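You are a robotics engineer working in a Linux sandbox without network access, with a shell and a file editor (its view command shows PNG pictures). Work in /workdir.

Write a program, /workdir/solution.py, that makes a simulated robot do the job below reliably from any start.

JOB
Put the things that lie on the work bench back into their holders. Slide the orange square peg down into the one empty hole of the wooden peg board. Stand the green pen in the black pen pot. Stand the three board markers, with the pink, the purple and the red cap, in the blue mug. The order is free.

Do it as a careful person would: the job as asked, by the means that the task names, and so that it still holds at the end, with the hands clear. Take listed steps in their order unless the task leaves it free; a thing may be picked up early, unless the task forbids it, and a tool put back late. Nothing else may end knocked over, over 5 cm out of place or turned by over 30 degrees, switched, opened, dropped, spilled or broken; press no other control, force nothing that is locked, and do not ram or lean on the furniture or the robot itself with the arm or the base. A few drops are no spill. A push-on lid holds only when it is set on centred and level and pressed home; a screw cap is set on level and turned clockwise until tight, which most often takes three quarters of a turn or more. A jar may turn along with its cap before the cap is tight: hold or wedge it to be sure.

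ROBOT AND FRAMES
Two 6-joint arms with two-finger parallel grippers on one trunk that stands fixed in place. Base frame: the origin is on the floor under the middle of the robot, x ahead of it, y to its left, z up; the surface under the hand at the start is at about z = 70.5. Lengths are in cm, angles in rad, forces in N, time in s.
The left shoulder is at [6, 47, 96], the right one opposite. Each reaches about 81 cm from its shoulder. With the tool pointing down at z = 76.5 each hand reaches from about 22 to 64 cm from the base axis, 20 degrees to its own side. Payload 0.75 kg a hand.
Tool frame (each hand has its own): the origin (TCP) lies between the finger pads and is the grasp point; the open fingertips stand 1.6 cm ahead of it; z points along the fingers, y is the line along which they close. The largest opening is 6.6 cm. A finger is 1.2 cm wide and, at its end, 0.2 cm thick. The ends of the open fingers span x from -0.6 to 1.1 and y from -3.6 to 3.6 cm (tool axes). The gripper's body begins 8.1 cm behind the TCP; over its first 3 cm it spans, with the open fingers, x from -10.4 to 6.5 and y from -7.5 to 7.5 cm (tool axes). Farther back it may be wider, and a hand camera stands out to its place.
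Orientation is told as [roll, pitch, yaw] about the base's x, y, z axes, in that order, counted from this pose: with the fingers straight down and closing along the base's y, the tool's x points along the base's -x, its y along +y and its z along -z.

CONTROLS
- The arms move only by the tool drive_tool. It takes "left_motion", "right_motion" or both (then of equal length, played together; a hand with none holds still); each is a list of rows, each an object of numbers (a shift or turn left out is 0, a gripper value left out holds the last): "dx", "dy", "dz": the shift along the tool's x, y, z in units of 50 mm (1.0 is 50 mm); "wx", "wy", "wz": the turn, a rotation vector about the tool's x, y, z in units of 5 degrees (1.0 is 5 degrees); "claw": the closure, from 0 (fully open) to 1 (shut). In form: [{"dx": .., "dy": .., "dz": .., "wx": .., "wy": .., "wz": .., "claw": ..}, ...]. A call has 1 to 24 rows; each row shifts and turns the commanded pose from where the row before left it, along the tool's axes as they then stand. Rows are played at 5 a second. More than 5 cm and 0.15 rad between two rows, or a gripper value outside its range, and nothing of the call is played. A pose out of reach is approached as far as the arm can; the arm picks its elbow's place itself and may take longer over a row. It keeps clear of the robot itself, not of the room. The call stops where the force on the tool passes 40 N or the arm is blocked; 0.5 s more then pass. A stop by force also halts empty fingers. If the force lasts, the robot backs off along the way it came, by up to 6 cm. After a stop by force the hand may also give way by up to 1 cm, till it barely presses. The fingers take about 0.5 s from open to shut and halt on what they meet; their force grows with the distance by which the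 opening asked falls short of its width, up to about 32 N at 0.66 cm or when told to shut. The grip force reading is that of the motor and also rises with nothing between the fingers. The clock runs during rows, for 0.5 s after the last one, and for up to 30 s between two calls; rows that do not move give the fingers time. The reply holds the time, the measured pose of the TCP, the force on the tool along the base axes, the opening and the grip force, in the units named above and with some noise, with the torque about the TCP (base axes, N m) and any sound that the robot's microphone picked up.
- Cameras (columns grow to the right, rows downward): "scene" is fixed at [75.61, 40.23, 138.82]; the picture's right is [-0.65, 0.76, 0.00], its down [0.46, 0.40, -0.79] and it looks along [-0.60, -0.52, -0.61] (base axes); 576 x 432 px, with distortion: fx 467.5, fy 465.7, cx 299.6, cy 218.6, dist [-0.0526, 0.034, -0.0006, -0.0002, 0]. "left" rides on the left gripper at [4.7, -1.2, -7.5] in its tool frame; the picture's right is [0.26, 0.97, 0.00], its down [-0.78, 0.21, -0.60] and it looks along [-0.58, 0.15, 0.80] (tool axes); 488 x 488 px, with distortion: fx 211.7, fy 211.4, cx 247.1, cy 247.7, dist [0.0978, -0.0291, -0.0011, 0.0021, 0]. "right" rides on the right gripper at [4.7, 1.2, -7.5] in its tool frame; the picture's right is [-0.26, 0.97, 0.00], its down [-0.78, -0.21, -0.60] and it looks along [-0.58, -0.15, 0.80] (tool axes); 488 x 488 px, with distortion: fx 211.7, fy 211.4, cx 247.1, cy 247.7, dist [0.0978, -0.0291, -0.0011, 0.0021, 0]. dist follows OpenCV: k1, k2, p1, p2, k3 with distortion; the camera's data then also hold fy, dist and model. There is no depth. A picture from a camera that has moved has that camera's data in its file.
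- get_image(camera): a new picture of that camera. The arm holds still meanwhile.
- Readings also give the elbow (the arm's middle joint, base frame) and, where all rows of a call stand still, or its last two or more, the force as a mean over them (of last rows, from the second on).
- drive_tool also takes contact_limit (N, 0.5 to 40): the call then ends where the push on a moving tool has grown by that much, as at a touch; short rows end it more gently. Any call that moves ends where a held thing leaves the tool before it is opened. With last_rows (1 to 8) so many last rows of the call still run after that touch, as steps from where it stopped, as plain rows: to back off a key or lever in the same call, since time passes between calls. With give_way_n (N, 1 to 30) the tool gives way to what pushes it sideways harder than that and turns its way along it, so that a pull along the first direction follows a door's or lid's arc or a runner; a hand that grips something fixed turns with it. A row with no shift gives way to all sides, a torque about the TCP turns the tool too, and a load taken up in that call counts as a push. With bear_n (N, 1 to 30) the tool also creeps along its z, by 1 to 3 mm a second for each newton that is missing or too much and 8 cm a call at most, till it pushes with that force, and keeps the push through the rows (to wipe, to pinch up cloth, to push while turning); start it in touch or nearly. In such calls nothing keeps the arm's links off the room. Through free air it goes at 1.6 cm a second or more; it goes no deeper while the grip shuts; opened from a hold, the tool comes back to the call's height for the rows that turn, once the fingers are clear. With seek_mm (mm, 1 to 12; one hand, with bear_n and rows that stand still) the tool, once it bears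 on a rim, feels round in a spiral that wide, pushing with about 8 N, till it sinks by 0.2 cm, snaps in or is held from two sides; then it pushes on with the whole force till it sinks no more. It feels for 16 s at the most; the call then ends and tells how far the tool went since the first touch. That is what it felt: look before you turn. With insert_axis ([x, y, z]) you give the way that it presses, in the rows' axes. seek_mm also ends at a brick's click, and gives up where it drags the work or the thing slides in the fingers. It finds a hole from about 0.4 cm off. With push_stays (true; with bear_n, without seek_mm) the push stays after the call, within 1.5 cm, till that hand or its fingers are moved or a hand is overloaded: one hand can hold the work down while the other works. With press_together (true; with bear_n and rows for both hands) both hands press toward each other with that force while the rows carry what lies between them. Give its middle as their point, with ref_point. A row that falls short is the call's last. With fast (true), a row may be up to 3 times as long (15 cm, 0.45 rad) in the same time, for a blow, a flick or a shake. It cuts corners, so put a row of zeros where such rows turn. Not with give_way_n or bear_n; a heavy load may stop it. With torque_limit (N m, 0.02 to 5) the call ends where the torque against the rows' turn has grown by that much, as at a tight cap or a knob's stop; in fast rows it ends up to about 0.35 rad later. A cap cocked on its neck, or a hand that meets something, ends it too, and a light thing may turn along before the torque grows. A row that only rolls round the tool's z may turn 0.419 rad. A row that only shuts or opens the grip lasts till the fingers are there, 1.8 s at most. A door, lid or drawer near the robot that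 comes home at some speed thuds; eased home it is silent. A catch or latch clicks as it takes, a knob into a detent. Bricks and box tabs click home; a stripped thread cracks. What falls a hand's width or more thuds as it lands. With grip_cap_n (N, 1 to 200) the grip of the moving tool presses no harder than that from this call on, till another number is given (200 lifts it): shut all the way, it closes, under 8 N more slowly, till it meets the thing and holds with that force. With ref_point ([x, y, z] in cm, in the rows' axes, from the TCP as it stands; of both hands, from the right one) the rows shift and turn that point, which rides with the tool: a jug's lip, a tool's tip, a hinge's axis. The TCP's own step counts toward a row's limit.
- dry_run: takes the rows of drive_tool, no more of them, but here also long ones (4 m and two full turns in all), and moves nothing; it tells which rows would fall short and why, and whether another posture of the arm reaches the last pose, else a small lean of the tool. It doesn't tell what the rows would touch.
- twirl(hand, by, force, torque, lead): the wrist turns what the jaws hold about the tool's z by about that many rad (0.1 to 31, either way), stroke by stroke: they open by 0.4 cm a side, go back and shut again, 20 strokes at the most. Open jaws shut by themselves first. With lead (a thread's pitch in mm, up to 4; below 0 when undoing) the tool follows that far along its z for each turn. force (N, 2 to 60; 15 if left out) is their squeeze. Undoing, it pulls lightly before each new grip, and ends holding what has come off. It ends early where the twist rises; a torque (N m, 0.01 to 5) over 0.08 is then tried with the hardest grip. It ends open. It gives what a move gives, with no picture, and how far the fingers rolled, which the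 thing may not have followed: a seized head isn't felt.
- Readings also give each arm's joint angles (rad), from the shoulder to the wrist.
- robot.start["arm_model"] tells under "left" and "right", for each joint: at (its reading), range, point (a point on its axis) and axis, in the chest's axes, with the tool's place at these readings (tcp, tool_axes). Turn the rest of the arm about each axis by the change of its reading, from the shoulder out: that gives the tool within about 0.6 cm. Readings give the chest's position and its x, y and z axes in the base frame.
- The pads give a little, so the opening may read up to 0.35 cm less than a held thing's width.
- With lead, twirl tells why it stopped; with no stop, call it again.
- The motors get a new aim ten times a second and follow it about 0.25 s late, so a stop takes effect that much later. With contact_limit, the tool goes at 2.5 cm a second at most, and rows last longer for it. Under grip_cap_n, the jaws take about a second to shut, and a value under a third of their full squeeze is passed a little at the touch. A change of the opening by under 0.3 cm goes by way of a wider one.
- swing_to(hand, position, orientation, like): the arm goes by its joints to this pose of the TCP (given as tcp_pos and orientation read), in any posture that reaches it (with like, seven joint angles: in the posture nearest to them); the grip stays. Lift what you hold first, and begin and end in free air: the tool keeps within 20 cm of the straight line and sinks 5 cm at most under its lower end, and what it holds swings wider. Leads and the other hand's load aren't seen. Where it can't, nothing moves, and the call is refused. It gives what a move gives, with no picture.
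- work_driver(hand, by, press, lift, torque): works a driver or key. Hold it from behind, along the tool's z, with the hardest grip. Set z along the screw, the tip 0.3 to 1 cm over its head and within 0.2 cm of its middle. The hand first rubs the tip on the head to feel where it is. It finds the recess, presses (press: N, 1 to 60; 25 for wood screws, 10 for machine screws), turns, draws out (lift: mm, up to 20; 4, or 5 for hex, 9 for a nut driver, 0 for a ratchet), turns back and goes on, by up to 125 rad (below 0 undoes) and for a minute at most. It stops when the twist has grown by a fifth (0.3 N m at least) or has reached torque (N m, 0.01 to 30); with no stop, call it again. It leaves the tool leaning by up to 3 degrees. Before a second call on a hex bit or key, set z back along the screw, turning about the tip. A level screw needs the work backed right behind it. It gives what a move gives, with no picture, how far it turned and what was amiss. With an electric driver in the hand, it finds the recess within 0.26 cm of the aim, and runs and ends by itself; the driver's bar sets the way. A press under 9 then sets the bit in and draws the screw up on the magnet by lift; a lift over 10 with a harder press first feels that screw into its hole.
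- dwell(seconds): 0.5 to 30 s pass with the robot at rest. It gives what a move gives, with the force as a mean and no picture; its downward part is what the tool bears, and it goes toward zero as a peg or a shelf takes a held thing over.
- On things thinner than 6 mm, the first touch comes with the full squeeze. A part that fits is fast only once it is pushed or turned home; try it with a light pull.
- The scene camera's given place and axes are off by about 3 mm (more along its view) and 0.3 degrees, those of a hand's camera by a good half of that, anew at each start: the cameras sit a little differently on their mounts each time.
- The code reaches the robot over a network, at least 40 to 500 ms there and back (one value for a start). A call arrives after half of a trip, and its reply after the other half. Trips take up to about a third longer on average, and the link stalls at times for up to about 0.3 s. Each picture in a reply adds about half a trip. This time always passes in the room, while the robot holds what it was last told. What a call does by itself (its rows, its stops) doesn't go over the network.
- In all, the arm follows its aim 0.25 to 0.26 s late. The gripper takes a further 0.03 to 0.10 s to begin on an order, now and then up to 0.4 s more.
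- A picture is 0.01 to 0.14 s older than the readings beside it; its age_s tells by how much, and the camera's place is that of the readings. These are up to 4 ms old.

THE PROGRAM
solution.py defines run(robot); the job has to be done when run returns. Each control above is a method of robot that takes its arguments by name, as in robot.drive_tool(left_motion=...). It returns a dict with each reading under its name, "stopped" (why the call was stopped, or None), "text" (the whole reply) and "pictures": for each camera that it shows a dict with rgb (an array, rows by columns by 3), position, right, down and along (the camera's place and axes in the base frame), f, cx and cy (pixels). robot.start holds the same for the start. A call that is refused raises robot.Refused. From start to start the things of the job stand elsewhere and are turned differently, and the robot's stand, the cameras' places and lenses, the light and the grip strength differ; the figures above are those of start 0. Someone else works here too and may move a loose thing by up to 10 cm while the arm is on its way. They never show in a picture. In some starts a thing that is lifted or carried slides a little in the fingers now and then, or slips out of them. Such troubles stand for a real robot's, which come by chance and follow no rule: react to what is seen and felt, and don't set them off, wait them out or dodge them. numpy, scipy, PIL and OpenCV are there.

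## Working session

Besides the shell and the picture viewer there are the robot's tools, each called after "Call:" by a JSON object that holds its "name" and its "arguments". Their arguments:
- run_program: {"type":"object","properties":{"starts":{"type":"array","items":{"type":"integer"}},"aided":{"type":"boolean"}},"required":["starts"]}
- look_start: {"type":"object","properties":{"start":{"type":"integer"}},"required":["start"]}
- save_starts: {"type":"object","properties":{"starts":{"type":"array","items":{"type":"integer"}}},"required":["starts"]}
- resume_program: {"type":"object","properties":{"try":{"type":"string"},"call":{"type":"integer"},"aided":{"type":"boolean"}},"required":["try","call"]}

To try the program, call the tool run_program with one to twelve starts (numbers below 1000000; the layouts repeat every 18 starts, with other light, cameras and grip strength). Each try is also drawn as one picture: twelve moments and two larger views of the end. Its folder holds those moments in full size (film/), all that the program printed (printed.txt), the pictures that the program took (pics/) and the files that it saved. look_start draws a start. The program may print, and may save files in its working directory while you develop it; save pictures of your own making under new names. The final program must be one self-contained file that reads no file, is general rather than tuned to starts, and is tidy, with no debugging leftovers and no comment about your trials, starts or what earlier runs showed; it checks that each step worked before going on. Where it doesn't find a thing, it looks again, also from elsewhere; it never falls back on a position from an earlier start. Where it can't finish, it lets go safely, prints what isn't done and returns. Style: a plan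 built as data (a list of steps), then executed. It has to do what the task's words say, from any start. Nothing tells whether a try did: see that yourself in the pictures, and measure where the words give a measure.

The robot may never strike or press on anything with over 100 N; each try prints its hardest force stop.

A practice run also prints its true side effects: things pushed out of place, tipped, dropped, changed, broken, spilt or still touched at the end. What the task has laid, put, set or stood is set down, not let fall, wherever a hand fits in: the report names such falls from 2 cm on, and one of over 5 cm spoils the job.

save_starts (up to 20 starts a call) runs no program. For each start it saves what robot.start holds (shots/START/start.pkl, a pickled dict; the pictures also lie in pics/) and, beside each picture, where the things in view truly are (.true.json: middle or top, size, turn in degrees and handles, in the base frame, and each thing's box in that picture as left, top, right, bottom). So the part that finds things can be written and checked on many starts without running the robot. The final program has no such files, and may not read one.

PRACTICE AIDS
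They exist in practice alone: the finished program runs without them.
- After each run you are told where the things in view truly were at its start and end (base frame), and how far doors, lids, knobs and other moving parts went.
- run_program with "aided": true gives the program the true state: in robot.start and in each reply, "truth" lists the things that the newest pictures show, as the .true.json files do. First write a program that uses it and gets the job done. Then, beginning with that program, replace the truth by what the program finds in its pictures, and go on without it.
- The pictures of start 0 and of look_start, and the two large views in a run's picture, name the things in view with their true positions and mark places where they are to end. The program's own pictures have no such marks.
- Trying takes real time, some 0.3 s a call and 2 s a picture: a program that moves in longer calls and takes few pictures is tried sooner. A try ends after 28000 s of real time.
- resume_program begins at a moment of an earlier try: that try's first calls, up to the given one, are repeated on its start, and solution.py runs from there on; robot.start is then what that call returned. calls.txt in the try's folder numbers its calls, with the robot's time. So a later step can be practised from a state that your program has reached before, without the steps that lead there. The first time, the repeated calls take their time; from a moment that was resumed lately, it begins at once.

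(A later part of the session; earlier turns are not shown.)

```bash
cd /workdir && cat src/e_sight.py src/b_pictures.py
```

```text
# ---------------------------------------------------------------- keeping track of the things

@dataclass(eq=False)
class Thing:
    name: str
    model: Model
    pose: np.ndarray = None     # None while it is lost
    holder: "Thing" = None      # the holder in which it stands
    fresh: bool = False         # whether the last look for it showed it

    @property
    def is_known(self):
        return self.fresh and not (isinstance(self.model, Board) and self.model.empty is None)

    def solids(self):
        return [solid.at(self.pose) for solid in self.model.solids]

    def spheres(self, pose=None):
        pose = self.pose if pose is None else pose
        return np.c_[carry(pose, self.model.spheres[:, :3]), self.model.spheres[:, 3]]

    def stands_in(self, holder, pose):
        """Whether a rod in this pose reaches from the holder's floor up through its mouth."""
        foot, head = sorted(self.model.ends(inverse(holder.pose) @ pose), key=lambda end: end[2])
        model = holder.model
        at_mouth = foot + (head - foot) * (model.height - foot[2]) / max(head[2] - foot[2], 1)
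        if isinstance(model, Board):
            return (model.empty is not None and foot[2] < model.floor + 0.6
                    and norm(at_mouth[:2] - (0, model.empty)) < 0.8)
        return (foot[2] < model.floor + 2 and head[2] > model.height
                and max(norm(foot[:2]), norm(at_mouth[:2])) < model.inner - self.model.radius + 0.7)


def overlap(spheres, others):
    gaps = norm(spheres[:, None, :3] - others[:, :3]) - spheres[:, None, 3] - others[:, 3]
    return (gaps.min(1) < -0.3).mean()


class Sight:
    """Takes pictures; learns from them where the hands and the things are."""

    def __init__(self, robot, arms, things):
        self.robot, self.arms, self.things = robot, arms, things
        self.calibration = Calibration(arms)
        self.hues = {name: [] for name in ("scene", "left", "right")}
        self.grain = None

    def picture(self, camera):
        return self.robot.get_image(camera=camera)["pictures"][camera]

    def with_known_hue(self, camera, view):
        if view.wood.mean() > 0.12 or not self.hues[camera]:
            self.hues[camera].append(view.hue_of_wood())
        view.wood_hue = np.nanmedian(self.hues[camera], 0)
        return view

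    def scene_view(self):
        screens = [solid for arm in self.arms for solid in arm.solids()]
        view = View(self.picture("scene"), screens, slack=0.2)
        view.pose = self.calibration.off_map(view.pose)
        return self.with_known_hue("scene", view)

    def hand_view(self, arm, picture=None):
        view = View(picture or self.picture(arm.hand), slack=0.03, good_up_to=15)
        joints = backward(arm.side, view.pose @ inverse(arm.mount))

        def place_view(pose):
            tool = pose @ inverse(arm.mount @ arm.mount_error)
            view.pose, view.screens = pose, [finger.at(tool) for finger in fingers(arm.opening)]

        place_view(self.calibration.onto_map(arm.camera(joints)))
        found = self.grain.locate(view, 8 if len(self.calibration.samples[arm]) < 2 else 2)
        if found:
            self.calibration.add(arm, joints, *found)
        place_view(arm.camera(joints))
        return self.with_known_hue(arm.hand, view)

    def is_calibrated(self, arm):
        return len(self.calibration.samples[arm]) >= 4

    def solids(self, *without):
        return [solid for thing in self.things if thing.pose is not None and thing not in without
                for solid in thing.solids()]

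    def look(self, arm=None):
        views = ([self.hand_view(arm)] if arm else []) + [self.scene_view()]
        self.update(views)
        return views

    def update(self, views):
        held = [arm.load for arm in self.arms]
        for arm in self.arms:
            if arm.load:
                self.follow_held(arm, views)
        resting = [thing for thing in self.things if thing not in held and not thing.holder]
        fits = {thing: self.follow_resting(thing, views) for thing in resting}
        self.find_again({thing: fits[thing] for thing in resting if not thing.fresh}, views)
        for holder in self.holders():
            self.follow_contents(holder, views)
            if holder.fresh:
                self.find_details(holder, views)
        self.find_again({thing: Fit(thing.pose, 0, 0, 0) for thing in self.things
                         if thing.holder and not thing.fresh}, views)

    def holders(self):
        return [thing for thing in self.things
                if not isinstance(thing.model, Rod) and thing.pose is not None]

    def contents(self, holder):
        return [thing for thing in self.things if thing.holder is holder]

    def move(self, thing, pose):
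        for content in self.contents(thing):
            content.pose = pose @ inverse(thing.pose) @ content.pose
            content.fresh &= bool(apart(pose, thing.pose) < 2)
        thing.pose, thing.fresh, thing.holder = pose, True, None
        if isinstance(thing.model, Rod):
            thing.holder = next((h for h in self.holders() if thing.stands_in(h, pose)), None)

    def follow_resting(self, thing, views):
        """Updates a thing that is about where it was; gives its fit there."""
        thing.fresh = False
        if thing.pose is None:
            return None
        model, others = thing.model, self.solids(thing)
        if len(views) > 1 and not model.is_on_bench(thing.pose):
            fit = refine_aslant(model, thing.pose, views, others, 0.6)
        else:
            fit = refine(model, thing.pose, views, on_bench(model, 0.7), 0.7, others)
        if fit.score > SURE:
            self.move(thing, fit.pose)
        return fit

    def offers(self, thing, at_old_place, views, others):
        """Places where the thing may be now, each with the margin by which it convinces."""
        model = thing.model
        gone = at_old_place is None or at_old_place.seen > 0.45
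        offers = [(fit.score - (LIKELY if gone else SURE), fit.pose) for view in views
                  for fit in search(model, view, views, others) if fit.seen > (0.45 if gone else 0.7)]
        if gone and at_old_place:
            offers.append((at_old_place.score - LIKELY + 0.05 * (at_old_place.score > LIKELY),
                           at_old_place.pose))
        best = max([margin for margin, _ in offers], default=0)
        if gone and isinstance(model, Rod) and best < SURE - LIKELY - 0.04:
            fits = search_aslant(model, views, others) if len(views) > 1 else []
            for cup, upward in product(self.holders(), (1, -1) if best <= 0 else ()):
                if isinstance(cup.model, Cup):
                    fits += search_cup(model, upward, cup.model, cup.pose[:3, 3], views, others)
            offers += [(fit.score - LIKELY - 0.08, fit.pose) for fit in fits if fit.seen > 0.4]
        return offers

    def find_again(self, lost, views):
        """Searches all views for the lost things and gives each the best place that is free."""
        others = self.solids(*lost)
        offers = [(margin, thing, pose) for thing in lost
                  for margin, pose in self.offers(thing, lost[thing], views, others) if margin > 0]
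        for _, thing, pose in sorted(offers, key=lambda offer: -offer[0]):
            taken = [other.spheres() for other in self.things if other.pose is not None
                     and other.holder is not thing and (other.fresh or other not in lost)]
            if not thing.fresh and all(overlap(thing.spheres(pose), other) < 0.2 for other in taken):
                self.move(thing, pose)

    def find_details(self, holder, views):
        model, others = holder.model, self.solids(holder)
        if isinstance(model, Mug):
            holder.pose = model.oriented(holder.pose, views, others)
        if isinstance(model, Board) and not self.contents(holder):
            votes = model.emptiness(holder.pose, views, others)
            if np.diff(np.sort(votes))[-1] > 0.25 and model.HOLES[np.argmax(votes)] != model.empty:
                holder.model = Board(model.HOLES[np.argmax(votes)])

    def follow_contents(self, holder, views):
        """Updates what stands in a holder; a rod in a cup may have leaned over to anywhere."""
        contents = self.contents(holder)
        if (all(thing.fresh for thing in contents)
                and all(norm((arm.pose - holder.pose)[:2, 3]) > 12 for arm in self.arms)):
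            return
        fits = {thing: refine_standing(thing.model, thing.pose, views, self.solids(thing))
                for thing in contents}
        doubtful = [thing for thing in contents
                    if fits[thing].score < SURE or not thing.stands_in(holder, fits[thing].pose)]
        for thing in contents:
            thing.fresh = thing not in doubtful
            if thing.fresh:
                thing.pose = fits[thing].pose
        found = [(thing, fits[thing], 0.04) for thing in doubtful]
        if holder.fresh and isinstance(holder.model, Cup):
            others = self.solids(*doubtful)
            found += [(thing, fit, 0) for thing in doubtful for fit in search_cup(
                thing.model, np.sign(thing.pose[2, 2]), holder.model, holder.pose[:3, 3], views, others)]
        found.sort(key=lambda offer: offer[1].score + 0.3 * offer[1].seen + offer[2], reverse=True)
        for thing, fit, _ in found:
            taken = [other.spheres() for other in contents if other.fresh]
            if (not thing.fresh and fit.score > LIKELY and thing.stands_in(holder, fit.pose)
                    and all(overlap(thing.spheres(fit.pose), other) < 0.4 for other in taken)):
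                thing.pose, thing.fresh = fit.pose, True

    def follow_held(self, arm, views):
        """Measures how the held thing sits between the fingers."""
        thing, tool = arm.load, arm.pose
        thing.pose = tool @ inverse(arm.grip)
        fit = fit_held(thing.model, thing.pose, tool, views, self.solids(thing))
        thing.fresh = fit.score > LIKELY
        if thing.fresh:
            thing.pose, arm.grip = fit.pose, inverse(fit.pose) @ tool


# ---------------------------------------------------------------- pictures

# Hues as (log red/green, log green/blue), counted from the hue of the bench's wood.
HUES = {"pink": (0.36, -0.55), "red": (0.55, -0.3), "purple": (-0.36, -0.9),
        "green": (-0.75, 0.0), "orange": (0.17, 0.45), "beige": (-0.26, -0.07),
        "grey": (-0.41, -0.41)}
LAYERS = list(HUES) + ["reddish", "blue", "white", "dark", "shade"]
COLOURLESS = [LAYERS.index("white"), LAYERS.index("dark")]


def blur(image, sigma):
    return cv2.GaussianBlur(image, (0, 0), sigma)


class View:
    """A picture, its camera's pose and the parts of the robot that block the sight."""

    def __init__(self, picture, screens=(), slack=0.0, good_up_to=np.inf):
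        self.rgb = picture["rgb"].astype(np.float32)
        u, _, v = np.linalg.svd(np.array([picture[k] for k in ("right", "down", "along")]).T)
        self.pose = frame(u @ v, picture["position"])
        self.focal = np.array([picture["f"], picture.get("fy", picture["f"])])
        self.centre = np.array([picture["cx"], picture["cy"]])
        self.dist = np.array(picture.get("dist", np.zeros(5)), float)
        self.size = np.array(self.rgb.shape[1::-1])
        self.screens = list(screens)
        self.slack, self.range = slack, good_up_to
        self.wood_hue = None

    @property
    def eye(self):
        return self.pose[:3, 3]

    def slack_at(self, point):
        """How far beside its true place the picture may show this point."""
        return self.slack * max(norm(point - self.eye) / self.range, 1) ** 2

    def project(self, points):
        local = (points - self.eye) @ self.pose[:3, :3]
        depth = np.maximum(local[..., 2], 1e-3)
        x, y = np.clip(local[..., 0] / depth, -2, 2), np.clip(local[..., 1] / depth, -2, 2)
        k1, k2, p1, p2, k3 = self.dist
        r2 = x * x + y * y
        bounded = np.minimum(r2, 2.6)
        gain = 1 + bounded * (k1 + bounded * (k2 + bounded * k3))
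        return np.stack([x * gain + 2 * p1 * x * y + p2 * (r2 + 2 * x * x),
                         y * gain + 2 * p2 * x * y + p1 * (r2 + 2 * y * y)],
                        -1) * self.focal + self.centre

    def rays(self, pixels):
        matrix = np.array([[self.focal[0], 0, self.centre[0]],
                           [0, self.focal[1], self.centre[1]], [0, 0, 1]])
        flat = cv2.undistortPoints(pixels.reshape(-1, 1, 2).astype(float), matrix, self.dist)[:, 0]
        return unit(np.c_[flat, np.ones(len(flat))]) @ self.pose[:3, :3].T

    def on_level(self, pixels, height):
        rays = self.rays(pixels)
        return self.eye + rays * ((height - self.eye[2]) / np.minimum(rays[:, 2:], -0.05))

    def within(self, pixels, border=2):
        return ((pixels > border) & (pixels < self.size - 1 - border)).all(-1)

    def sees(self, points, others=(), margin=0.0):
        seen = self.within(self.project(points)) & ((points - self.eye) @ self.pose[:3, 2] > 1)
        if seen.any():
            sights = unit(points[seen] - self.eye)
            middle = unit(sights.mean(0))
            spread = np.arccos(np.clip(sights @ middle, -1, 1)).max()
            for solid, grow in (*product(self.screens, [2 * self.slack]), *product(others, [0.1])):
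                if solid.is_within(self.eye, middle, spread):
                    seen &= ~solid.hides(self.eye, points, grow + margin)
        return seen

    def tones(self, sigma):
        logs = np.log(blur(self.rgb, sigma) + 6)
        return (logs[..., 0] - logs[..., 1], logs[..., 1] - logs[..., 2],
                (logs[..., 0] + logs[..., 1]) / 2)

    @cached_property
    def open_area(self):
        grid = np.stack(np.meshgrid(*(np.arange(3, n - 3, 6) for n in self.size)), -1)
        seen = self.sees(self.on_level(grid, BENCH), margin=0.3).reshape(grid.shape[:2])
        return cv2.resize(seen.astype(np.float32), tuple(self.size)) > 0.99

    @cached_property
    def wood(self):
        """Where the picture shows the bench's wood."""
        a, b, light = self.tones(1.0)
        brown = (a > 0.2) & (b > 0.15) & (a < 0.9) & (b < 0.9) & (light > 3.5) & self.open_area
        if brown.sum() < 500:
            return np.zeros(a.shape, bool)
        a, b = a / np.median(a[brown]), b / np.median(b[brown])
        mask = (a > 0.5) & (a < 1.6) & (b > 0.35) & (b < 1.65) & self.open_area
        mask = cv2.morphologyEx(mask.astype(np.uint8), cv2.MORPH_CLOSE, np.ones((3, 3)))
        return cv2.erode(mask, np.ones((5, 5)), borderValue=0) > 0

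    def hue_of_wood(self):
        a, b, _ = self.tones(1.0)
        return np.array([np.median(a[self.wood]), np.median(b[self.wood])])

    def of_wood_nearby(self, image):
        """The value that the image has on the wood around each pixel."""
        weight = self.wood.astype(np.float32)
        usual = np.median(image[self.wood] if self.wood.any() else image)
        total, weight = (cv2.resize(v, None, fx=1 / 8, fy=1 / 8, interpolation=cv2.INTER_AREA)
                         for v in (image * weight, weight))
        wide = (blur(total, 4) + 0.02 * usual) / (blur(weight, 4) + 0.02)
        filled = (total + 0.1 * wide) / (weight + 0.1)
        return cv2.resize(blur(median_filter(filled, 11), 1), tuple(self.size))

    @cached_property
    def layers(self):
        """For each name in LAYERS, how much each pixel looks like it."""
        a, b, light = self.tones(0.6)
        hue = self.hue_of_wood() if self.wood_hue is None else self.wood_hue
        a, b = a - np.float32(hue[0]), b - np.float32(hue[1])
        glare_a, glare_b = (np.clip(self.of_wood_nearby(v), -0.2, 0.2) for v in (a, b))
        light = light - self.of_wood_nearby(light)
        x, y = a - glare_a, b - glare_b
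        found = {}
        for name, (p, q) in HUES.items():
            if name not in ("orange", "beige"):
                p, q = p - glare_a, q - glare_b
            size = np.hypot(p, q)
            along, across = (x * p + y * q) / size ** 2, (x * q - y * p) / size
            width = 0.08 + 0.15 * size * np.clip(along, 0, 2)
            found[name] = ramp(along, 0.15, 0.85) * np.exp(-(across / width) ** 4)
            if name in ("grey", "beige"):
                found[name] *= ramp(along, 1.8, 1.4)
        found["purple"] *= ramp(b, -0.45, -0.7)
        found["blue"] = ramp(b, -0.42, -0.65) * ramp(a, 0.1, -0.1)
        found["reddish"] = ramp(x - y, 0.2, 0.6) * ramp(a, -0.2, 0.0)
        found["beige"] *= ramp(light, -0.9, -0.4)
        found["white"] = found["grey"] * ramp(light, -0.7, -0.1)
        found["dark"] = (ramp(light, -0.05, -0.65) * ramp(x + y, 0.05, -0.25)
                         * ramp(np.maximum(-a - b, 2.5 * np.abs(a - b)), 1.3, 1.0))
        found["shade"] = ramp(light, 0.3, -0.5)
        return np.stack([found[name] for name in LAYERS]).astype(np.float32)

    def read(self, pixels, layer=None):
        """The values of layers, or else the colours, at a table of pixels."""
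        pixels = np.clip(pixels, 0, self.size - 1).astype(np.float32)
        if layer is None:
            return cv2.remap(self.rgb, pixels, None, cv2.INTER_LINEAR)
        pixels[..., 1] += layer * self.size[1]
        return cv2.remap(self.layers.reshape(-1, self.size[0]), pixels, None, cv2.INTER_LINEAR)


class GrainMap:
    """The bench's grain seen from above; tells where a hand's camera truly is."""

    CELL, CORNER, SHAPE, SCALES = 0.15, np.array([12.0, -57.0]), (440, 760), (0.45, 0.18)

    def __init__(self, view):
        cells = np.stack(np.indices(self.SHAPE), -1) * self.CELL + self.CORNER
        self.grid = np.dstack([cells, np.full(self.SHAPE, BENCH)]).astype(np.float32)
        light, valid = self.flatten(view)
        self.bare = valid
        self.levels = []
        for scale in self.SCALES:
            grain, weight = self.band(light, valid, scale)
            self.levels.append(np.dstack([grain, *np.gradient(grain, self.CELL),
                                          cv2.erode(weight, np.ones((3, 3)))]))

    def flatten(self, view):
        offset = self.grid - view.eye
        distance = norm(offset)
        u, v = np.moveaxis(view.project(self.grid).astype(np.float32), -1, 0)
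        light = np.where(self.CELL * view.focal[0] / distance > 1.8,
                         cv2.remap(view.tones(1.2)[2], u, v, cv2.INTER_LINEAR),
                         cv2.remap(view.tones(0.3)[2], u, v, cv2.INTER_LINEAR))
        valid = cv2.remap(view.wood.astype(np.uint8), u, v, cv2.INTER_NEAREST) > 0
        valid &= offset @ view.pose[:3, 2] > 0.4 * distance
        valid &= distance ** 2 < 0.55 * (view.eye[2] - BENCH) * view.focal[0]
        return light, valid

    def band(self, light, valid, scale):
        weight, sigma = valid.astype(np.float32), scale / self.CELL

        def mean(image, width):
            return blur(image * weight, width) / (blur(weight, width) + 1e-4)

        grain = mean(light, sigma) - mean(light, 3 * sigma)
        weight = weight * (blur(weight, sigma) > 0.85)
        return grain * weight / (np.sqrt(mean(grain ** 2, 8 * sigma)) + 0.008), weight

    def look_up(self, level, x, y):
        u, v = ((np.atleast_2d(c) - o) / self.CELL for c, o in zip((y, x), self.CORNER[::-1]))
        return cv2.remap(self.levels[level], u.astype(np.float32), v.astype(np.float32),
                         cv2.INTER_LINEAR).reshape(x.shape + (4,))

    def samples(self, view, flat, level, count):
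        grain, weight = self.band(*flat, self.SCALES[level])
        chosen = np.random.default_rng(0).permutation(np.flatnonzero(weight))[:count]
        return carry(inverse(view.pose), self.grid.reshape(-1, 3)[chosen]), grain.ravel()[chosen]

    def align(self, level, rays, grain, pose, guess, rounds):
        """Gives the pose, how well the grain matches, on how many samples, and the pose's weight."""
        prior = np.diag([10.0] * 3 + [1000.0] * 3)
        for _ in range(rounds):
            reach = rays @ pose[:3, :3].T
            reach *= (BENCH - pose[2, 3]) / np.minimum(reach[:, 2:], -1e-3)
            known = self.look_up(level, *(reach + pose[:3, 3]).T[:2])
            used, miss = known[:, 3] > 0.99, grain - known[:, 0]
            slope = np.c_[known[:, 1:3], -(known[:, 1:3] * reach[:, :2]).sum(1) / reach[:, 2]]
            jacobian = np.c_[slope, np.cross(reach, slope)]
            weighted = jacobian.T * (used / (1 + miss ** 2))
            weight = weighted @ jacobian
            pull = weighted @ miss + prior @ difference(guess, pose)
            step = 1.5 * np.linalg.solve(weight + prior, pull)
            pose = frame(spin(step[3:]) @ pose[:3, :3], pose[:3, 3] + step[:3])
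        a, b = grain[used], known[used, 0]
        return pose, a @ b / np.sqrt((a @ a) * (b @ b) + 1e-9), used.sum(), weight

    def locate(self, view, span):
        """The camera's pose and its weight, sought within span degrees of the view's; or None."""
        guess = view.pose
        flat = self.flatten(view)
        rays, grain = self.samples(view, flat, 0, 3000)
        if len(grain) < 1500:
            return None
        tilts = np.radians(np.arange(-span, span + 1))
        turns = spin(corners(tilts, tilts, tilts[::2]))
        reach = np.einsum("kij,nj->ikn", turns, rays[:700] @ guess[:3, :3].T, optimize=True)
        reach *= (BENCH - guess[2, 3]) / np.minimum(reach[2], -1e-3)
        known = self.look_up(0, reach[0] + guess[0, 3], reach[1] + guess[1, 3])[..., 0]
        scores = known @ grain[:700] / np.sqrt((known ** 2).sum(1) + 30)
        tries = [self.align(0, rays, grain, frame(turns[i] @ guess[:3, :3], guess[:3, 3]), guess, 12)
                 for i in np.argsort(-scores)[:span]]
        view.pose = max(tries, key=lambda found: found[1] * np.sqrt(found[2]))[0]
        rays, grain = self.samples(view, self.flatten(view), 1, 20000)
        pose, match, count, weight = view.pose, 0, 0, None
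        if len(grain) > 1500:
            pose, match, count, weight = self.align(1, rays, grain, view.pose, guess, 15)
        view.pose = guess
        return (pose, weight) if match > 0.6 and count > 2500 else None

    def is_bare(self, points):
        """The share of these points that lie over plain bench."""
        cells = ((points[:, :2] - self.CORNER) / self.CELL).astype(int)
        cells = np.clip(cells, 0, np.array(self.SHAPE) - 1)
        return self.bare[cells[:, 0], cells[:, 1]].mean()
```

```bash
cd /workdir && cat src/c_models.py; cat dev/plan1.py
```

```text
# ---------------------------------------------------------------- models of the things

OUTLINE, MARK, WIRE = range(3)
LYING = about(EY, np.pi / 2)


class Model:
    """Edges and coloured spots by which a thing is known, and the room it takes."""

    def __init__(self, anchor, stances, symmetry=1):
        self.anchor = anchor        # a colour and the place on the thing where it shows
        self.stances = stances      # the ways it can rest on the bench
        self.symmetry = symmetry    # how often it repeats in a full turn; 0 if round
        self.edges = np.zeros((0, 15))
        self.spots = np.zeros((0, 5))
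        self.solids = []            # what it hides from sight
        self.inserts = []           # those of the solids that also hide its own edges
        self.spheres = None         # what the hands must keep clear of

    def edge(self, kind, colour, points, tangent, normal=EZ, other=EZ, radius=0.0):
        columns = [np.broadcast_to(v, points.shape) for v in (points, tangent, normal, other)]
        tail = np.tile([radius, kind, LAYERS.index(colour)], (len(points), 1))
        self.edges = np.vstack([self.edges, np.hstack(columns + [tail])])

    def wire(self, colour, points, tangent, radius):
        for sign in (1, -1):
            self.edge(WIRE, colour, points, sign * tangent, radius=radius)

    def tube(self, colour, radius, low, high, step=0.4):
        self.wire(colour, np.arange(low + step / 2, high, step)[:, None] * EZ, EZ, radius)

    def end(self, colour, radius, height, facing, kind=OUTLINE, count=20):
        ring = circle(count)
        self.edge(kind, colour, ring * radius + height * EZ, np.cross(EZ, ring), ring, facing * EZ)

    def box(self, colour, half, step):
        for axis, a, b in product(range(3), (1, -1), (1, -1)):
            along, first, second = np.roll(np.eye(3), -axis, 0)
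            length = half[axis] - 0.15
            places = np.linspace(-length, length, int(2 * length / step) + 2)[:, None] * along
            self.edge(OUTLINE, colour, places + (a * first + b * second) * half, along,
                      a * first, b * second)

    def panel(self, colour, centre, half, step):
        for out in circle(4):
            along = np.cross(EZ, out)
            length = np.abs(along) @ half - 0.2
            places = np.linspace(-length, length, int(2 * length / step) + 2)[:, None] * along
            self.edge(MARK, colour, places + out * half + centre, along, EZ, out)

    def spot(self, colour, weight, points):
        points = np.atleast_2d(points)
        tail = np.tile([LAYERS.index(colour), weight / len(points)], (len(points), 1))
        self.spots = np.vstack([self.spots, np.hstack([points, tail])])

    def is_on_bench(self, pose):
        return any(np.allclose(pose[2], stance[2], atol=0.02) for stance in self.stances)

    def spots_for(self, poses, view):
        return carry(poses, self.spots[:, :3])

    def seen_edges(self, pose, view, others):
        """Points on the edges in sight, their outward directions and their colours."""
        points, tangent, normal, other = np.split(self.edges[:, :12], 4, 1)
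        radius, kind, layer = self.edges[:, 12:].T
        offset = points - carry(inverse(pose), view.eye)
        sight = unit(offset)
        side = np.cross(tangent, sight)
        nearness = np.minimum(radius / (norm(np.cross(tangent, offset)) + 1e-6), 1)[:, None]
        first, second = (normal * sight).sum(1) < -0.02, (other * sight).sum(1) < -0.02
        shown = np.select([kind == OUTLINE, kind == MARK],
                          [first != second, (normal * sight).sum(1) < -0.25], True)
        shown &= (norm(side) > 0.12) & (nearness[:, 0] < 0.8)
        hint = np.where((kind == MARK)[:, None], other, normal + other)
        side = unit(side) * np.where(kind == WIRE, 1, np.sign((side * hint).sum(1)))[:, None]
        side = side * np.sqrt(1 - nearness ** 2) + nearness * np.cross(tangent, side)
        points = carry(pose, points + side * radius[:, None])[shown]
        seen = view.sees(points, [*others, *(solid.at(pose) for solid in self.inserts)])
        return (points[seen], (side[shown] @ pose[:3, :3].T)[seen], layer[shown][seen].astype(int),
                seen.mean() if len(seen) else 0.0)


class Rod(Model):
    """A long thing along its z. grips: (end that goes down, distance from the other end, cost)."""

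    square = False

    def __init__(self, anchor, length, radius, grips):
        super().__init__(anchor, [frame(LYING, (0, 0, BENCH + radius))])
        self.length, self.radius, self.grips = length, radius, grips
        self.solids = [Solid.around(drum(radius * 1.05, [-length / 2, length / 2], 8))]
        self.spheres = balls(np.linspace(-EZ, EZ, 18) * (length - radius) / 2, radius)

    def spots_for(self, poses, view):
        """On a round rod the spots beside the axis are laid across the line of sight."""
        if self.square:
            return super().spots_for(poses, view)
        across = unit(np.cross(poses[..., :3, 2], poses[..., :3, 3] - view.eye))
        return carry(poses, self.spots[:, :3] * EZ) + self.spots[:, 1:2] * across[..., None, :]

    def ends(self, pose):
        return carry(pose, [-self.length / 2 * EZ, self.length / 2 * EZ])


class Marker(Rod):
    """Its cap lies toward its z. Light can make pink look red, so the tint counts for little."""

    def __init__(self, colour, tint):
        super().__init__((colour, 5 * EZ), 14.25, 0.87,
                         [(1, 2.0, 0.0), (1, 2.8, 0.3), (-1, 2.2, 1.2)])
        self.tube("white", 0.85, -6.5, 2.8)
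        self.tube(colour, 0.9, 3.0, 7.0, 0.3)
        self.end(colour, 0.85, 7.1, 1)
        self.end(colour, 0.88, 2.9, -1, MARK)
        self.end(colour, 0.8, -6.65, 1, MARK)
        self.end(colour, 0.75, -7.1, -1)
        self.spot("white", 0.4, corners([0], [-0.4, 0.4], np.linspace(-5, 2, 6)))
        self.spot(colour, 0.32, corners([0], [0], [3.8, 5, 6.4]))
        self.spot(tint, 0.08, corners([0], [0], [4.4, 5.7]))
        self.spot(colour, 0.25, corners([0], [-0.4, 0, 0.4], [-7.05]))
        self.spot(colour, -0.15, corners([0], [-1.4, 1.4], [-7.05]))
        self.spot(colour, -0.3, corners([0], [0], [0.5, 1.8, 8.2]))
        self.spot(colour, -0.3, corners([0], [-1.7, 1.7], [4, 6]))


class Pen(Rod):
    def __init__(self):
        super().__init__(("green", 2 * EZ), 14.2, 0.5, [(-1, 2.2, 0.0), (-1, 2.9, 0.3), (1, 3.0, 1.5)])
        self.tube("green", 0.5, -1.9, 5.9, 0.3)
        self.tube("dark", 0.45, -5.0, -2.1)
        self.end("green", 0.48, -2.0, -1, MARK)
        self.end("green", 0.45, 6.0, 1, MARK)
        self.spot("green", 0.75, corners([0], [0], np.linspace(-1.5, 5.5, 8)))
        self.spot("dark", 0.25, corners([0], [0], [-4.6, -3.7, -2.8]))
        self.spot("green", -0.3, corners([0], [0], [-4, -3, 7]))
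        self.spot("green", -0.7, corners([0], [-1.4, 1.4], [-1, 2, 5]))


def post(centre, heights):
    return balls(corners([-0.8, 0.8], [-0.8, 0.8], heights) + centre, 0.45)


class Peg(Rod):
    square = True

    def __init__(self):
        super().__init__(("orange", 0 * EZ), 7.5, 1.1, [(1, 2.0, 0.0), (-1, 2.0, 0.0)])
        self.stances.insert(0, frame(None, (0, 0, BENCH + 3.75)))
        self.symmetry = 2
        self.box("orange", np.array([1.1, 1.1, 3.75]), 0.3)
        self.spot("orange", 1.0, corners([-0.6, 0.6], [-0.6, 0.6], [-3.2, -1, 1, 2.6]))
        self.spot("orange", -0.6, corners([0], [0], [-6, 6]))
        self.solids = [Solid.around(corners([-1.1, 1.1], [-1.1, 1.1], [-3.75, 3.75]))]
        self.spheres = post(0, np.linspace(-3.4, 3.4, 7))


class Cup(Model):
    def __init__(self, anchor, radius, height, floor, inner):
        super().__init__(anchor, [frame(None, (0, 0, BENCH))], 0)
        self.height, self.floor, self.inner = height, floor, inner
        self.solids = [Beaker.around(drum(radius, [0, height], 16))]
        self.spheres = balls(drum(radius - 0.2, np.arange(height - 0.2, 0, -1.5), 22), 0.3)


class Mug(Cup):
    """Its handle points along its x."""

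    HANDLE = circle(14)[np.r_[-4:5]][:, [0, 2, 1]] * 2.5 + (4.6, 0, 5.4)

    def __init__(self):
        super().__init__(("grey", 9.5 * EZ), 3.9, 9.5, 1.0, 3.45)
        ring = circle(48)
        self.tube("blue", 3.88, 0.8, 8.5)
        self.end("blue", 3.8, 0.2, -1, count=40)
        self.edge(MARK, "grey", ring * 3.8 + 9.5 * EZ, np.cross(EZ, ring), EZ, ring)
        self.spot("grey", 0.7, circle(12) * 3.3 + 9.5 * EZ)
        self.spot("grey", -0.5, circle(12) * 4.5 + 9.5 * EZ)
        self.spot("blue", 0.7, circle(8) * 2.6 + 1.0 * EZ)
        self.spheres = np.vstack([self.spheres, balls(self.HANDLE, 1.0)])

    def oriented(self, pose, views, others):
        """The pose turned so that the handle lies where the pictures show blue."""
        turned = pose @ frame(about(EZ, np.arange(36) * np.pi / 18))
        points = carry(turned, self.HANDLE[2:-2]).reshape(-1, 3)
        votes = np.zeros(len(points))
        for view in views:
            behind = view.eye + 2 * (points - view.eye)
            clear = view.sees(points, others) & ~self.solids[0].at(pose).hides(view.eye, behind, 0.2)
            votes += clear * (view.read(view.project(points)[None], LAYERS.index("blue"))[0] - 0.4)
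        votes = votes.reshape(36, -1).sum(1)
        return turned[np.argmax(votes + 0.3 * (np.arange(36) == 0))]


class Pot(Cup):
    def __init__(self):
        super().__init__(("grey", 0.7 * EZ), 4.0, 9.8, 0.7, 3.6)
        ring = circle(48)
        self.wire("dark", ring * 3.82 + 9.6 * EZ, np.cross(EZ, ring), 0.2)
        self.end("grey", 3.95, 0.1, -1, count=48)
        self.end("grey", 3.95, 0.7, 1, count=48)
        self.spot("grey", 0.8, circle(12) * 3.2 + 0.6 * EZ)
        self.spot("dark", 0.4, circle(24) * 3.82 + 9.6 * EZ)
        self.spot("grey", -0.8, circle(12) * 4.9 + 0.4 * EZ)


class Board(Model):
    """The peg board; empty is the place of the empty hole along its y, once that is known."""

    height, floor, HOLES = 3.4, 0.8, (-5.5, 0.0, 5.5)

    def __init__(self, empty=None):
        top = self.height
        super().__init__(("beige", top * EZ + 2.5 * EX), [frame(None, (0, 0, BENCH))], 2)
        self.empty = empty
        self.panel("beige", top * EZ, np.array([3.45, 8.95, 0]), 0.6)
        self.spot("beige", 1.0, corners([-2.6, 2.6], np.linspace(-8, 8, 7), [top]))
        self.spot("beige", -0.6, corners([-4.5, 4.5], [-7, 0, 7], [top]))
        self.spot("beige", -0.4, corners([-2, 2], [-10, 10], [top]))
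        self.solids = [Solid.around(corners([-3.5, 3.5], [-9, 9], [0, top]))]
        self.spheres = balls(corners(np.linspace(-3, 3, 5), np.linspace(-8.5, 8.5, 13), [top - 0.6]), 0.7)
        for place in self.HOLES:
            if place == empty:
                self.panel("shade", (0, place, top), 1.25 * (EX + EY), 0.15)
                continue
            self.spheres = np.vstack([self.spheres, post(place * EY, np.linspace(top, 8, 5))])
            if empty is not None:
                self.inserts.append(Solid.around(
                    corners([-1.1, 1.1], [place - 1.1, place + 1.1], [top, 8.3])))
        self.solids += self.inserts

    def emptiness(self, pose, views, others):
        """For each hole: a dark opening speaks for it, the colour of a peg above it against."""
        votes = np.zeros(len(self.HOLES))
        for view, (index, place) in product(views, enumerate(self.HOLES)):
            points = carry(pose, corners([-0.6, 0.6], [place - 0.6, place + 0.6], [self.height, 5.5, 7.5]))
            pixels = view.project(points)[None]
            blue, white, shade = (view.read(pixels, LAYERS.index(name))[0]
                                  for name in ("blue", "white", "shade"))
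            opening = shade * (1 - blue) * (points[:, 2] < BENCH + 4)
            votes[index] += (view.sees(points, others) * (opening - blue - white)).mean()
        return votes


# ---------------------------------------------------------------- fitting models to pictures

SURE, LIKELY = 0.82, 0.66     # scores of a fit


@dataclass
class Fit:
    pose: np.ndarray
    support: float      # how well the edges in sight agree with the pictures, 0 to 1
    fill: float         # how well the colours in sight agree
    seen: float         # the largest share of the edges that one picture has in sight

    @property
    def score(self):
        return (2 * self.support + min(self.fill + 0.2, 1.1)) / 3 * (self.seen > 0.25)


def freedom(shifts, turns):
    """Rows of (shift, turn) in which a pose may change; their lengths are the expected sizes."""
    return np.array([np.r_[s, 0, 0, 0] for s in shifts] + [np.r_[0, 0, 0, t] for t in turns])


def on_bench(model, size):
    return freedom([size * EX, size * EY], [size * 0.3 * EZ] if model.symmetry else [])


def edge_profiles(view, pixels, normals, layer, window):
    """Places along each edge point's normal; how sharply the picture changes there, and how
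    well the change fits the edge's colour."""
    step = max(0.5, window / 12)
    half, wide = int(np.ceil(window / step)), 5
    places = np.arange(-half - wide, half + wide + 1) * step
    line = pixels[:, None] + places[:, None] * normals[:, None]
    colours, values = view.read(line), view.read(line, layer[:, None])
    inner, outer = colours[:, wide - 2:-wide - 2], colours[:, wide + 2:2 - wide]
    change = norm(inner - outer) / ((inner + outer).mean(-1) / 2 + 60)
    inside = maximum_filter1d(values, wide, 1)[:, 2:2 * half + 3]
    outside = minimum_filter1d(values, wide, 1)[:, -2 * half - 3:-2]
    return places[wide:-wide], change, ramp(inside - outside, 0.05, 0.5)


def edge_offsets(view, pixels, normals, layer, window):
    """For each edge point: how far along its normal the picture's edge lies, and how sure."""
    places, change, fitting = edge_profiles(view, pixels, normals, layer, window)
    response = change * (0.08 + fitting)
    peak = np.argmax(response * np.exp(-(places / window) ** 2), 1)
    rows = np.arange(len(peak))
    near = np.abs(np.arange(len(places)) - peak[:, None]) <= 3
    near = near * np.maximum(response - 0.6 * response[rows, peak][:, None], 0)
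    trust = ramp(change[rows, peak], 0.04, 0.2) * (0.2 + 0.8 * fitting[rows, peak])
    return near @ places / (near.sum(1) + 1e-9), trust


def edge_pixels(view, points, outward):
    pixels = view.project(points)
    across = (view.project(points + 0.01 * outward) - pixels) / 0.01
    return pixels, unit(across), norm(across)


def judge(model, pose, views, others):
    support, fill, seen = np.array([0.0, 1.0]), np.array([0.0, 0.05]), 0.0
    colours, weights = model.spots[:, 3:].T
    for view in views:
        points, outward, layer, share = model.seen_edges(pose, view, others)
        if len(points) < 6:
            continue
        pixels, normals, scale = edge_pixels(view, points, outward)
        _, change, fitting = edge_profiles(view, pixels, normals, layer,
                                           np.clip(0.08 * np.median(scale), 0.5, 2))
        agreement = (ramp(change, 0.04, 0.16) * (0.25 + 0.75 * fitting)).max(1)
        # White before white and dark before dark tell nothing, either way.
        sides = view.read(pixels[:, None] + normals[:, None] * [[-2.5], [2.5]], layer[:, None])
        telling = 1 - 0.85 * np.isin(layer, COLOURLESS) * ramp(sides.min(1), 0.1, 0.5)
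        support += agreement @ telling, telling.sum()
        spots = model.spots_for(pose, view)
        counted = weights * view.sees(spots, others)
        fill += view.read(view.project(spots)[None], colours)[0] @ counted, counted[counted > 0].sum()
        seen = max(seen, share)
    return Fit(pose, support[0] / support[1], fill[0] / fill[1], seen)


def refine(model, guess, views, moves, reach, others=(), pivot=None):
    """Fits the model's edges to the views, changing the guess only by the given moves."""
    free = len(moves)
    pivot = guess[:3, 3] if pivot is None else pivot
    state, pose = np.zeros(free + 3 * len(views)), guess
    for span in np.r_[np.geomspace(reach, 0.15, 7), 0.15, 0.15]:
        weight, pull = np.eye(len(state)), -state
        for index, view in enumerate(views):
            points, outward, layer, _ = model.seen_edges(pose, view, others)
            if len(points) < 6:
                continue
            pixels, normals, scale = edge_pixels(view, points, outward)
            own = slice(free + 3 * index, free + 3 * index + 3)
            jacobian = np.zeros((len(points), len(state)))
            lever = points - pivot - state[:free] @ moves[:, :3]
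            jacobian[:, :free] = scale[:, None] * np.c_[outward, np.cross(lever, outward)] @ moves.T
            # Each picture may show the thing a little too fat and a little shifted.
            jacobian[:, own] = np.c_[np.full(len(points), 0.4),
                                     view.slack_at(pivot) * scale[:, None] * normals]
            pixels = pixels + normals * (jacobian[:, own] @ state[own])[:, None]
            window = np.clip(span * np.median(scale), 2.5, 40)
            offset, trust = edge_offsets(view, pixels, normals, layer, window)
            trust = trust / (1 + (offset / (0.4 * window)) ** 2)
            weighted = jacobian.T * trust * 60 / max(len(points), 40)
            weight += weighted @ jacobian
            pull = pull + weighted @ offset
        state = state + np.linalg.solve(weight, pull)
        change = state[:free] @ moves
        pose = frame(None, pivot) @ twist(change) @ frame(None, -pivot) @ guess
    return judge(model, pose, views, others)


def best_guesses(model, poses, view, count):
    """The poses, well apart from each other, at which the model's spots match the view best."""
    pixels = view.project(model.spots_for(poses, view))
    scores = (view.read(pixels, model.spots[:, 3]) * view.within(pixels)) @ model.spots[:, 4]
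    for _ in range(count):
        best = np.argmax(scores)
        if scores[best] < 0.3:
            return
        yield poses[best]
        scores[norm(poses[:, :3, 3] - poses[best, :3, 3]) < 1.5] = 0


def in_work_area(points):
    return (points[..., 0] > 16) & (points[..., 0] < 70) & (np.abs(points[..., 1]) < 50)


def search(model, view, views, others):
    """Fits to all views of the model resting on the bench where one view shows its colour."""
    colour, spot = model.anchor
    pixels = np.argwhere(view.layers[LAYERS.index(colour)] * view.open_area > 0.35)[:, ::-1]
    yaws = np.arange(0, 2 * np.pi / model.symmetry, np.pi / 24) if model.symmetry else [0.0]
    for stance in model.stances if len(pixels) else ():
        height = carry(stance, spot)[2]
        anchors = view.on_level(pixels, height)
        anchors = np.unique(np.round(2 * anchors[in_work_area(anchors), :2]), axis=0) / 2
        anchors = np.random.default_rng(0).permutation(anchors)[:30000 // len(yaws)]
        if not len(anchors):
            continue
        rotations = (about(EZ, yaws) @ stance[:3, :3])[:, None]
        poses = frame(rotations, np.c_[anchors, np.full(len(anchors), height)] - rotations @ spot)
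        standing = len(model.stances) > 1 and stance[2, 2] > 0.5
        for guess in best_guesses(model, poses.reshape(-1, 4, 4), view, 5):
            for turn in (0, 0.5, -0.5) if standing else (0,):
                turned = frame(about(EZ, turn) @ guess[:3, :3], guess[:3, 3])
                fit = refine(model, turned, [view], on_bench(model, 2.0), 1.0, others)
                if fit.score > 0.5 and len(views) > 1:
                    fit = refine(model, fit.pose, views, on_bench(model, 1.0), 0.7, others)
                yield fit


def candidates(model, poses, views, others, count):
    """Those of a rod's poses, well apart from each other, that suit the colours in all views."""
    colours, weights = model.spots[:, 3:].T
    weights = weights * np.where(np.isin(colours, COLOURLESS), 0.35, 1)
    scores, ends = np.zeros(len(poses)), model.ends(poses)
    for view in views:
        spots = model.spots_for(poses, view)
        seen = view.sees(spots.reshape(-1, 3), others).reshape(len(poses), -1)
        scores += (seen * (view.read(view.project(spots), colours) - 0.3 * (weights > 0))) @ weights
    for _ in range(count):
        best = np.argmax(scores)
        yield poses[best]
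        scores[norm(ends - ends[best]).max(-1) < 1.3] = -np.inf


def pointing(axes, middles):
    """Poses whose z lies along these axes and whose x points as far down as it can."""
    across = unit(np.cross(axes, 1e-3 * EX - EZ))
    return frame(np.stack([np.cross(across, axes), across, axes], -1), middles)


def refine_standing(model, guess, views, others):
    ends = model.ends(guess)
    moves = freedom([0.5 * EX, 0.5 * EY, 0.15 * EZ], [0.06 * EX, 0.06 * EY])
    return refine(model, guess, views, moves, 0.6, others, ends[np.argmin(ends[:, 2])])


def search_cup(model, upward, cup, place, views, others):
    """Fits of a rod that stands anyhow in the cup at this place; upward is 1 or -1 for its z."""
    disc = np.vstack([0 * EZ, circle(7) / 3, circle(14) / 1.5, circle(28)])
    disc = disc * (cup.inner - model.radius)
    feet = np.repeat(disc, len(disc), 0) + cup.floor * EZ
    axes = unit(np.tile(disc, (len(disc), 1)) + cup.height * EZ - feet)
    feet = feet + place + model.radius * norm(axes[:, :2])[:, None] * EZ
    poses = pointing(upward * axes, feet + axes * model.length / 2)
    return [refine_standing(model, guess, views, others)
            for guess in candidates(model, poses, views, others, 6)]


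def search_aslant(model, views, others):
    """Fits of a rod that lies on or leans against something, from where two views show its colour."""
    colour, spot = model.anchor
    layer, (first, second) = LAYERS.index(colour), views
    pixels = np.argwhere(first.layers[layer] * first.open_area > 0.5)[:, ::-1]
    pixels = np.random.default_rng(0).permutation(pixels)[:400]
    if not len(pixels):
        return []
    anchors = np.vstack([first.on_level(pixels, BENCH + up) for up in np.arange(0.5, 12, 0.5)])
    shown = (second.read(second.project(anchors)[None], layer)[0] > 0.4) & in_work_area(anchors)
    anchors = np.random.default_rng(0).permutation(np.unique(anchors[shown].round(), axis=0))[:40]
    axes = np.vstack([np.cos(slope) * circle(48) + np.sin(slope) * EZ
                      for slope in np.arange(-7, 8) * 0.14])
    poses = pointing(axes, anchors[:, None] - spot[2] * axes).reshape(-1, 4, 4)
    poses = poses[model.ends(poses)[..., 2].min(-1) > BENCH - 0.3]
    if not len(poses):
        return []
    fits = [refine_aslant(model, guess, views, others, 1.2)
            for guess in candidates(model, poses, views, others, 4)]
    return [fit for fit in fits if model.ends(fit.pose)[:, 2].max() > BENCH + model.radius + 1.2]


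def refine_aslant(model, guess, views, others, size):
    turns = guess[:3, :2 + model.square].T
    return refine(model, guess, views, freedom(size * np.eye(3), 0.2 * size * turns), size, others)


def fit_held(model, pose, tool, views, others):
    """The fit of a rod between the tool's fingers, where it may have slid and turned."""
    x, y, z = tool[:3, :3].T
    moves = freedom([0.4 * x, 0.1 * y, 0.25 * z], [0.02 * x, 0.12 * y, 0.02 * z])
    pivot = carry(tool, 0.8 * EZ)
    best = refine(model, pose, views, moves, 0.7, others, pivot)
    if best.score < SURE:
        slip, turn, depth = corners(np.arange(-3, 3.1, 0.5), np.arange(-22, 23) * 0.07, [-0.6, 0, 0.6]).T
        poses = (frame(about(y, turn), pivot + depth[:, None] * z)
                 @ shifted(pose, slip[:, None] * pose[:3, 2] - pivot))
        fit = max((refine(model, guess, views, moves, 0.7, others, pivot)
                   for guess in candidates(model, poses, views, others, 5)), key=lambda f: f.score)
        if fit.score > best.score + 0.1:
            return fit
    return best


import sys,time
from sol import *
from base import load,truth
np.set_printoptions(precision=2,suppress=True,linewidth=200)
def truths(T):
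    hole=[t for t in T if t['name']=='left peg hole'][0]['top'];o={'board':frame(None,(hole[0],hole[1]-5.5,BENCH))}
    for t in T:
        n=t['name'];c=np.array(t.get('centre',[0,0,0]));yaw=about(EZ,np.radians(t.get('yaw',0)))
        if n=='board marker': o[{-17:'pink',-1:'purple',-3:'red'}[round(c[1]-hole[1])]]=frame(LYING,c+[0.875,0,0])
        if n=='pen':o['pen']=frame(yaw@about(EZ,np.pi)@LYING,c)
        if n=='pen pot':o['pot']=frame(None,(c[0],c[1],BENCH))
        if n=='mug':o['mug']=frame(yaw,np.r_[c[:2],BENCH]-1.9*yaw[:,0])
        if n=='square peg' and c[2]<74.6:o['peg']=frame(yaw,c)
    return o
def models(): return {'board':Board(5.5),'mug':Mug(),'pot':Pot(),'peg':Peg(),'pink':Marker('reddish','pink'),'purple':Marker('purple','purple'),'red':Marker('reddish','red'),'pen':Pen()}
class Rb: pass
def desc(r):
    z=r.grip[:3,2];end=-np.sign(r.grip[2,3])
    return '%s end%+d d%.1f a%.0f f%+d c%.1f'%(r.arm.hand[0],end,r.grip[2,3],np.degrees(np.arccos(z[2]*end)),r.grip[1,1]*end,r.cost)
if __name__=='__main__':
  rng=np.random.default_rng(int(sys.argv[1]))
  for i in range(18):
    r=Rb();r.start=load(i);arms=[Arm(r,'left'),Arm(r,'right')]
    for a in arms: a.offsets=rng.normal(0,0.025,6)*(sys.argv[1]!='0')
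    T=truths(truth(i));th={n:Thing(n,m,T[n]) for n,m in models().items()}
    S=Sight(r,arms,list(th.values()));S.grain=GrainMap(View(r.start['pictures']['scene']));P=Planner(S);out=[];t0=time.time()
    for n,h in (('peg','board'),('pink','mug'),('purple','mug'),('red','mug'),('pen','pot')):
        t,h=th[n],th[h];seats=P.seats_in(h,t);take=P.transfer(t,seats,t.model.grips);tag=''
        if not take:
            s2=P.seats_on_the_way(t,h);take=P.transfer(t,s2,t.model.grips+[(1,t.model.length/2-0.5,0)])
            if not take: out.append(n+' FAIL %d'%len(s2.costs));continue
            lv=P.leave(take.arm,t,take.grip,s2);t.pose=lv.pose@inverse(lv.grip);tag='RELAY(%s->%s) '%(desc(take),t.pose[:2,3])
            take=P.transfer(t,seats,t.model.grips)
            if not take: out.append(n+tag+' FAIL2');continue
        lv=P.leave(take.arm,t,take.grip,seats);a=take.arm
        a.joints=a.solve(take.raised(take.rise));a.load,a.grip,a.opening=t,take.grip,2*t.model.radius
        try: k=len(P.route(a,a.solve(lv.raised(lv.rise))))
        except Trouble: k=-1
        a.load=None;t.pose=lv.pose@inverse(lv.grip);t.holder=h
        out.append('%s %s%s/%.1f n%d'%(n,tag,desc(take),lv.cost,k))
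    out.append('OV '+''.join(''.join('-' if P.overlook(a,th[n].pose[:3,3],tn) is None else a.hand[0] for a in arms for tn in (0,1.2))+' ' for n in ('mug','pot','board')))
    print(i,'%.0fs'%(time.time()-t0),' | '.join(out),flush=True)
```

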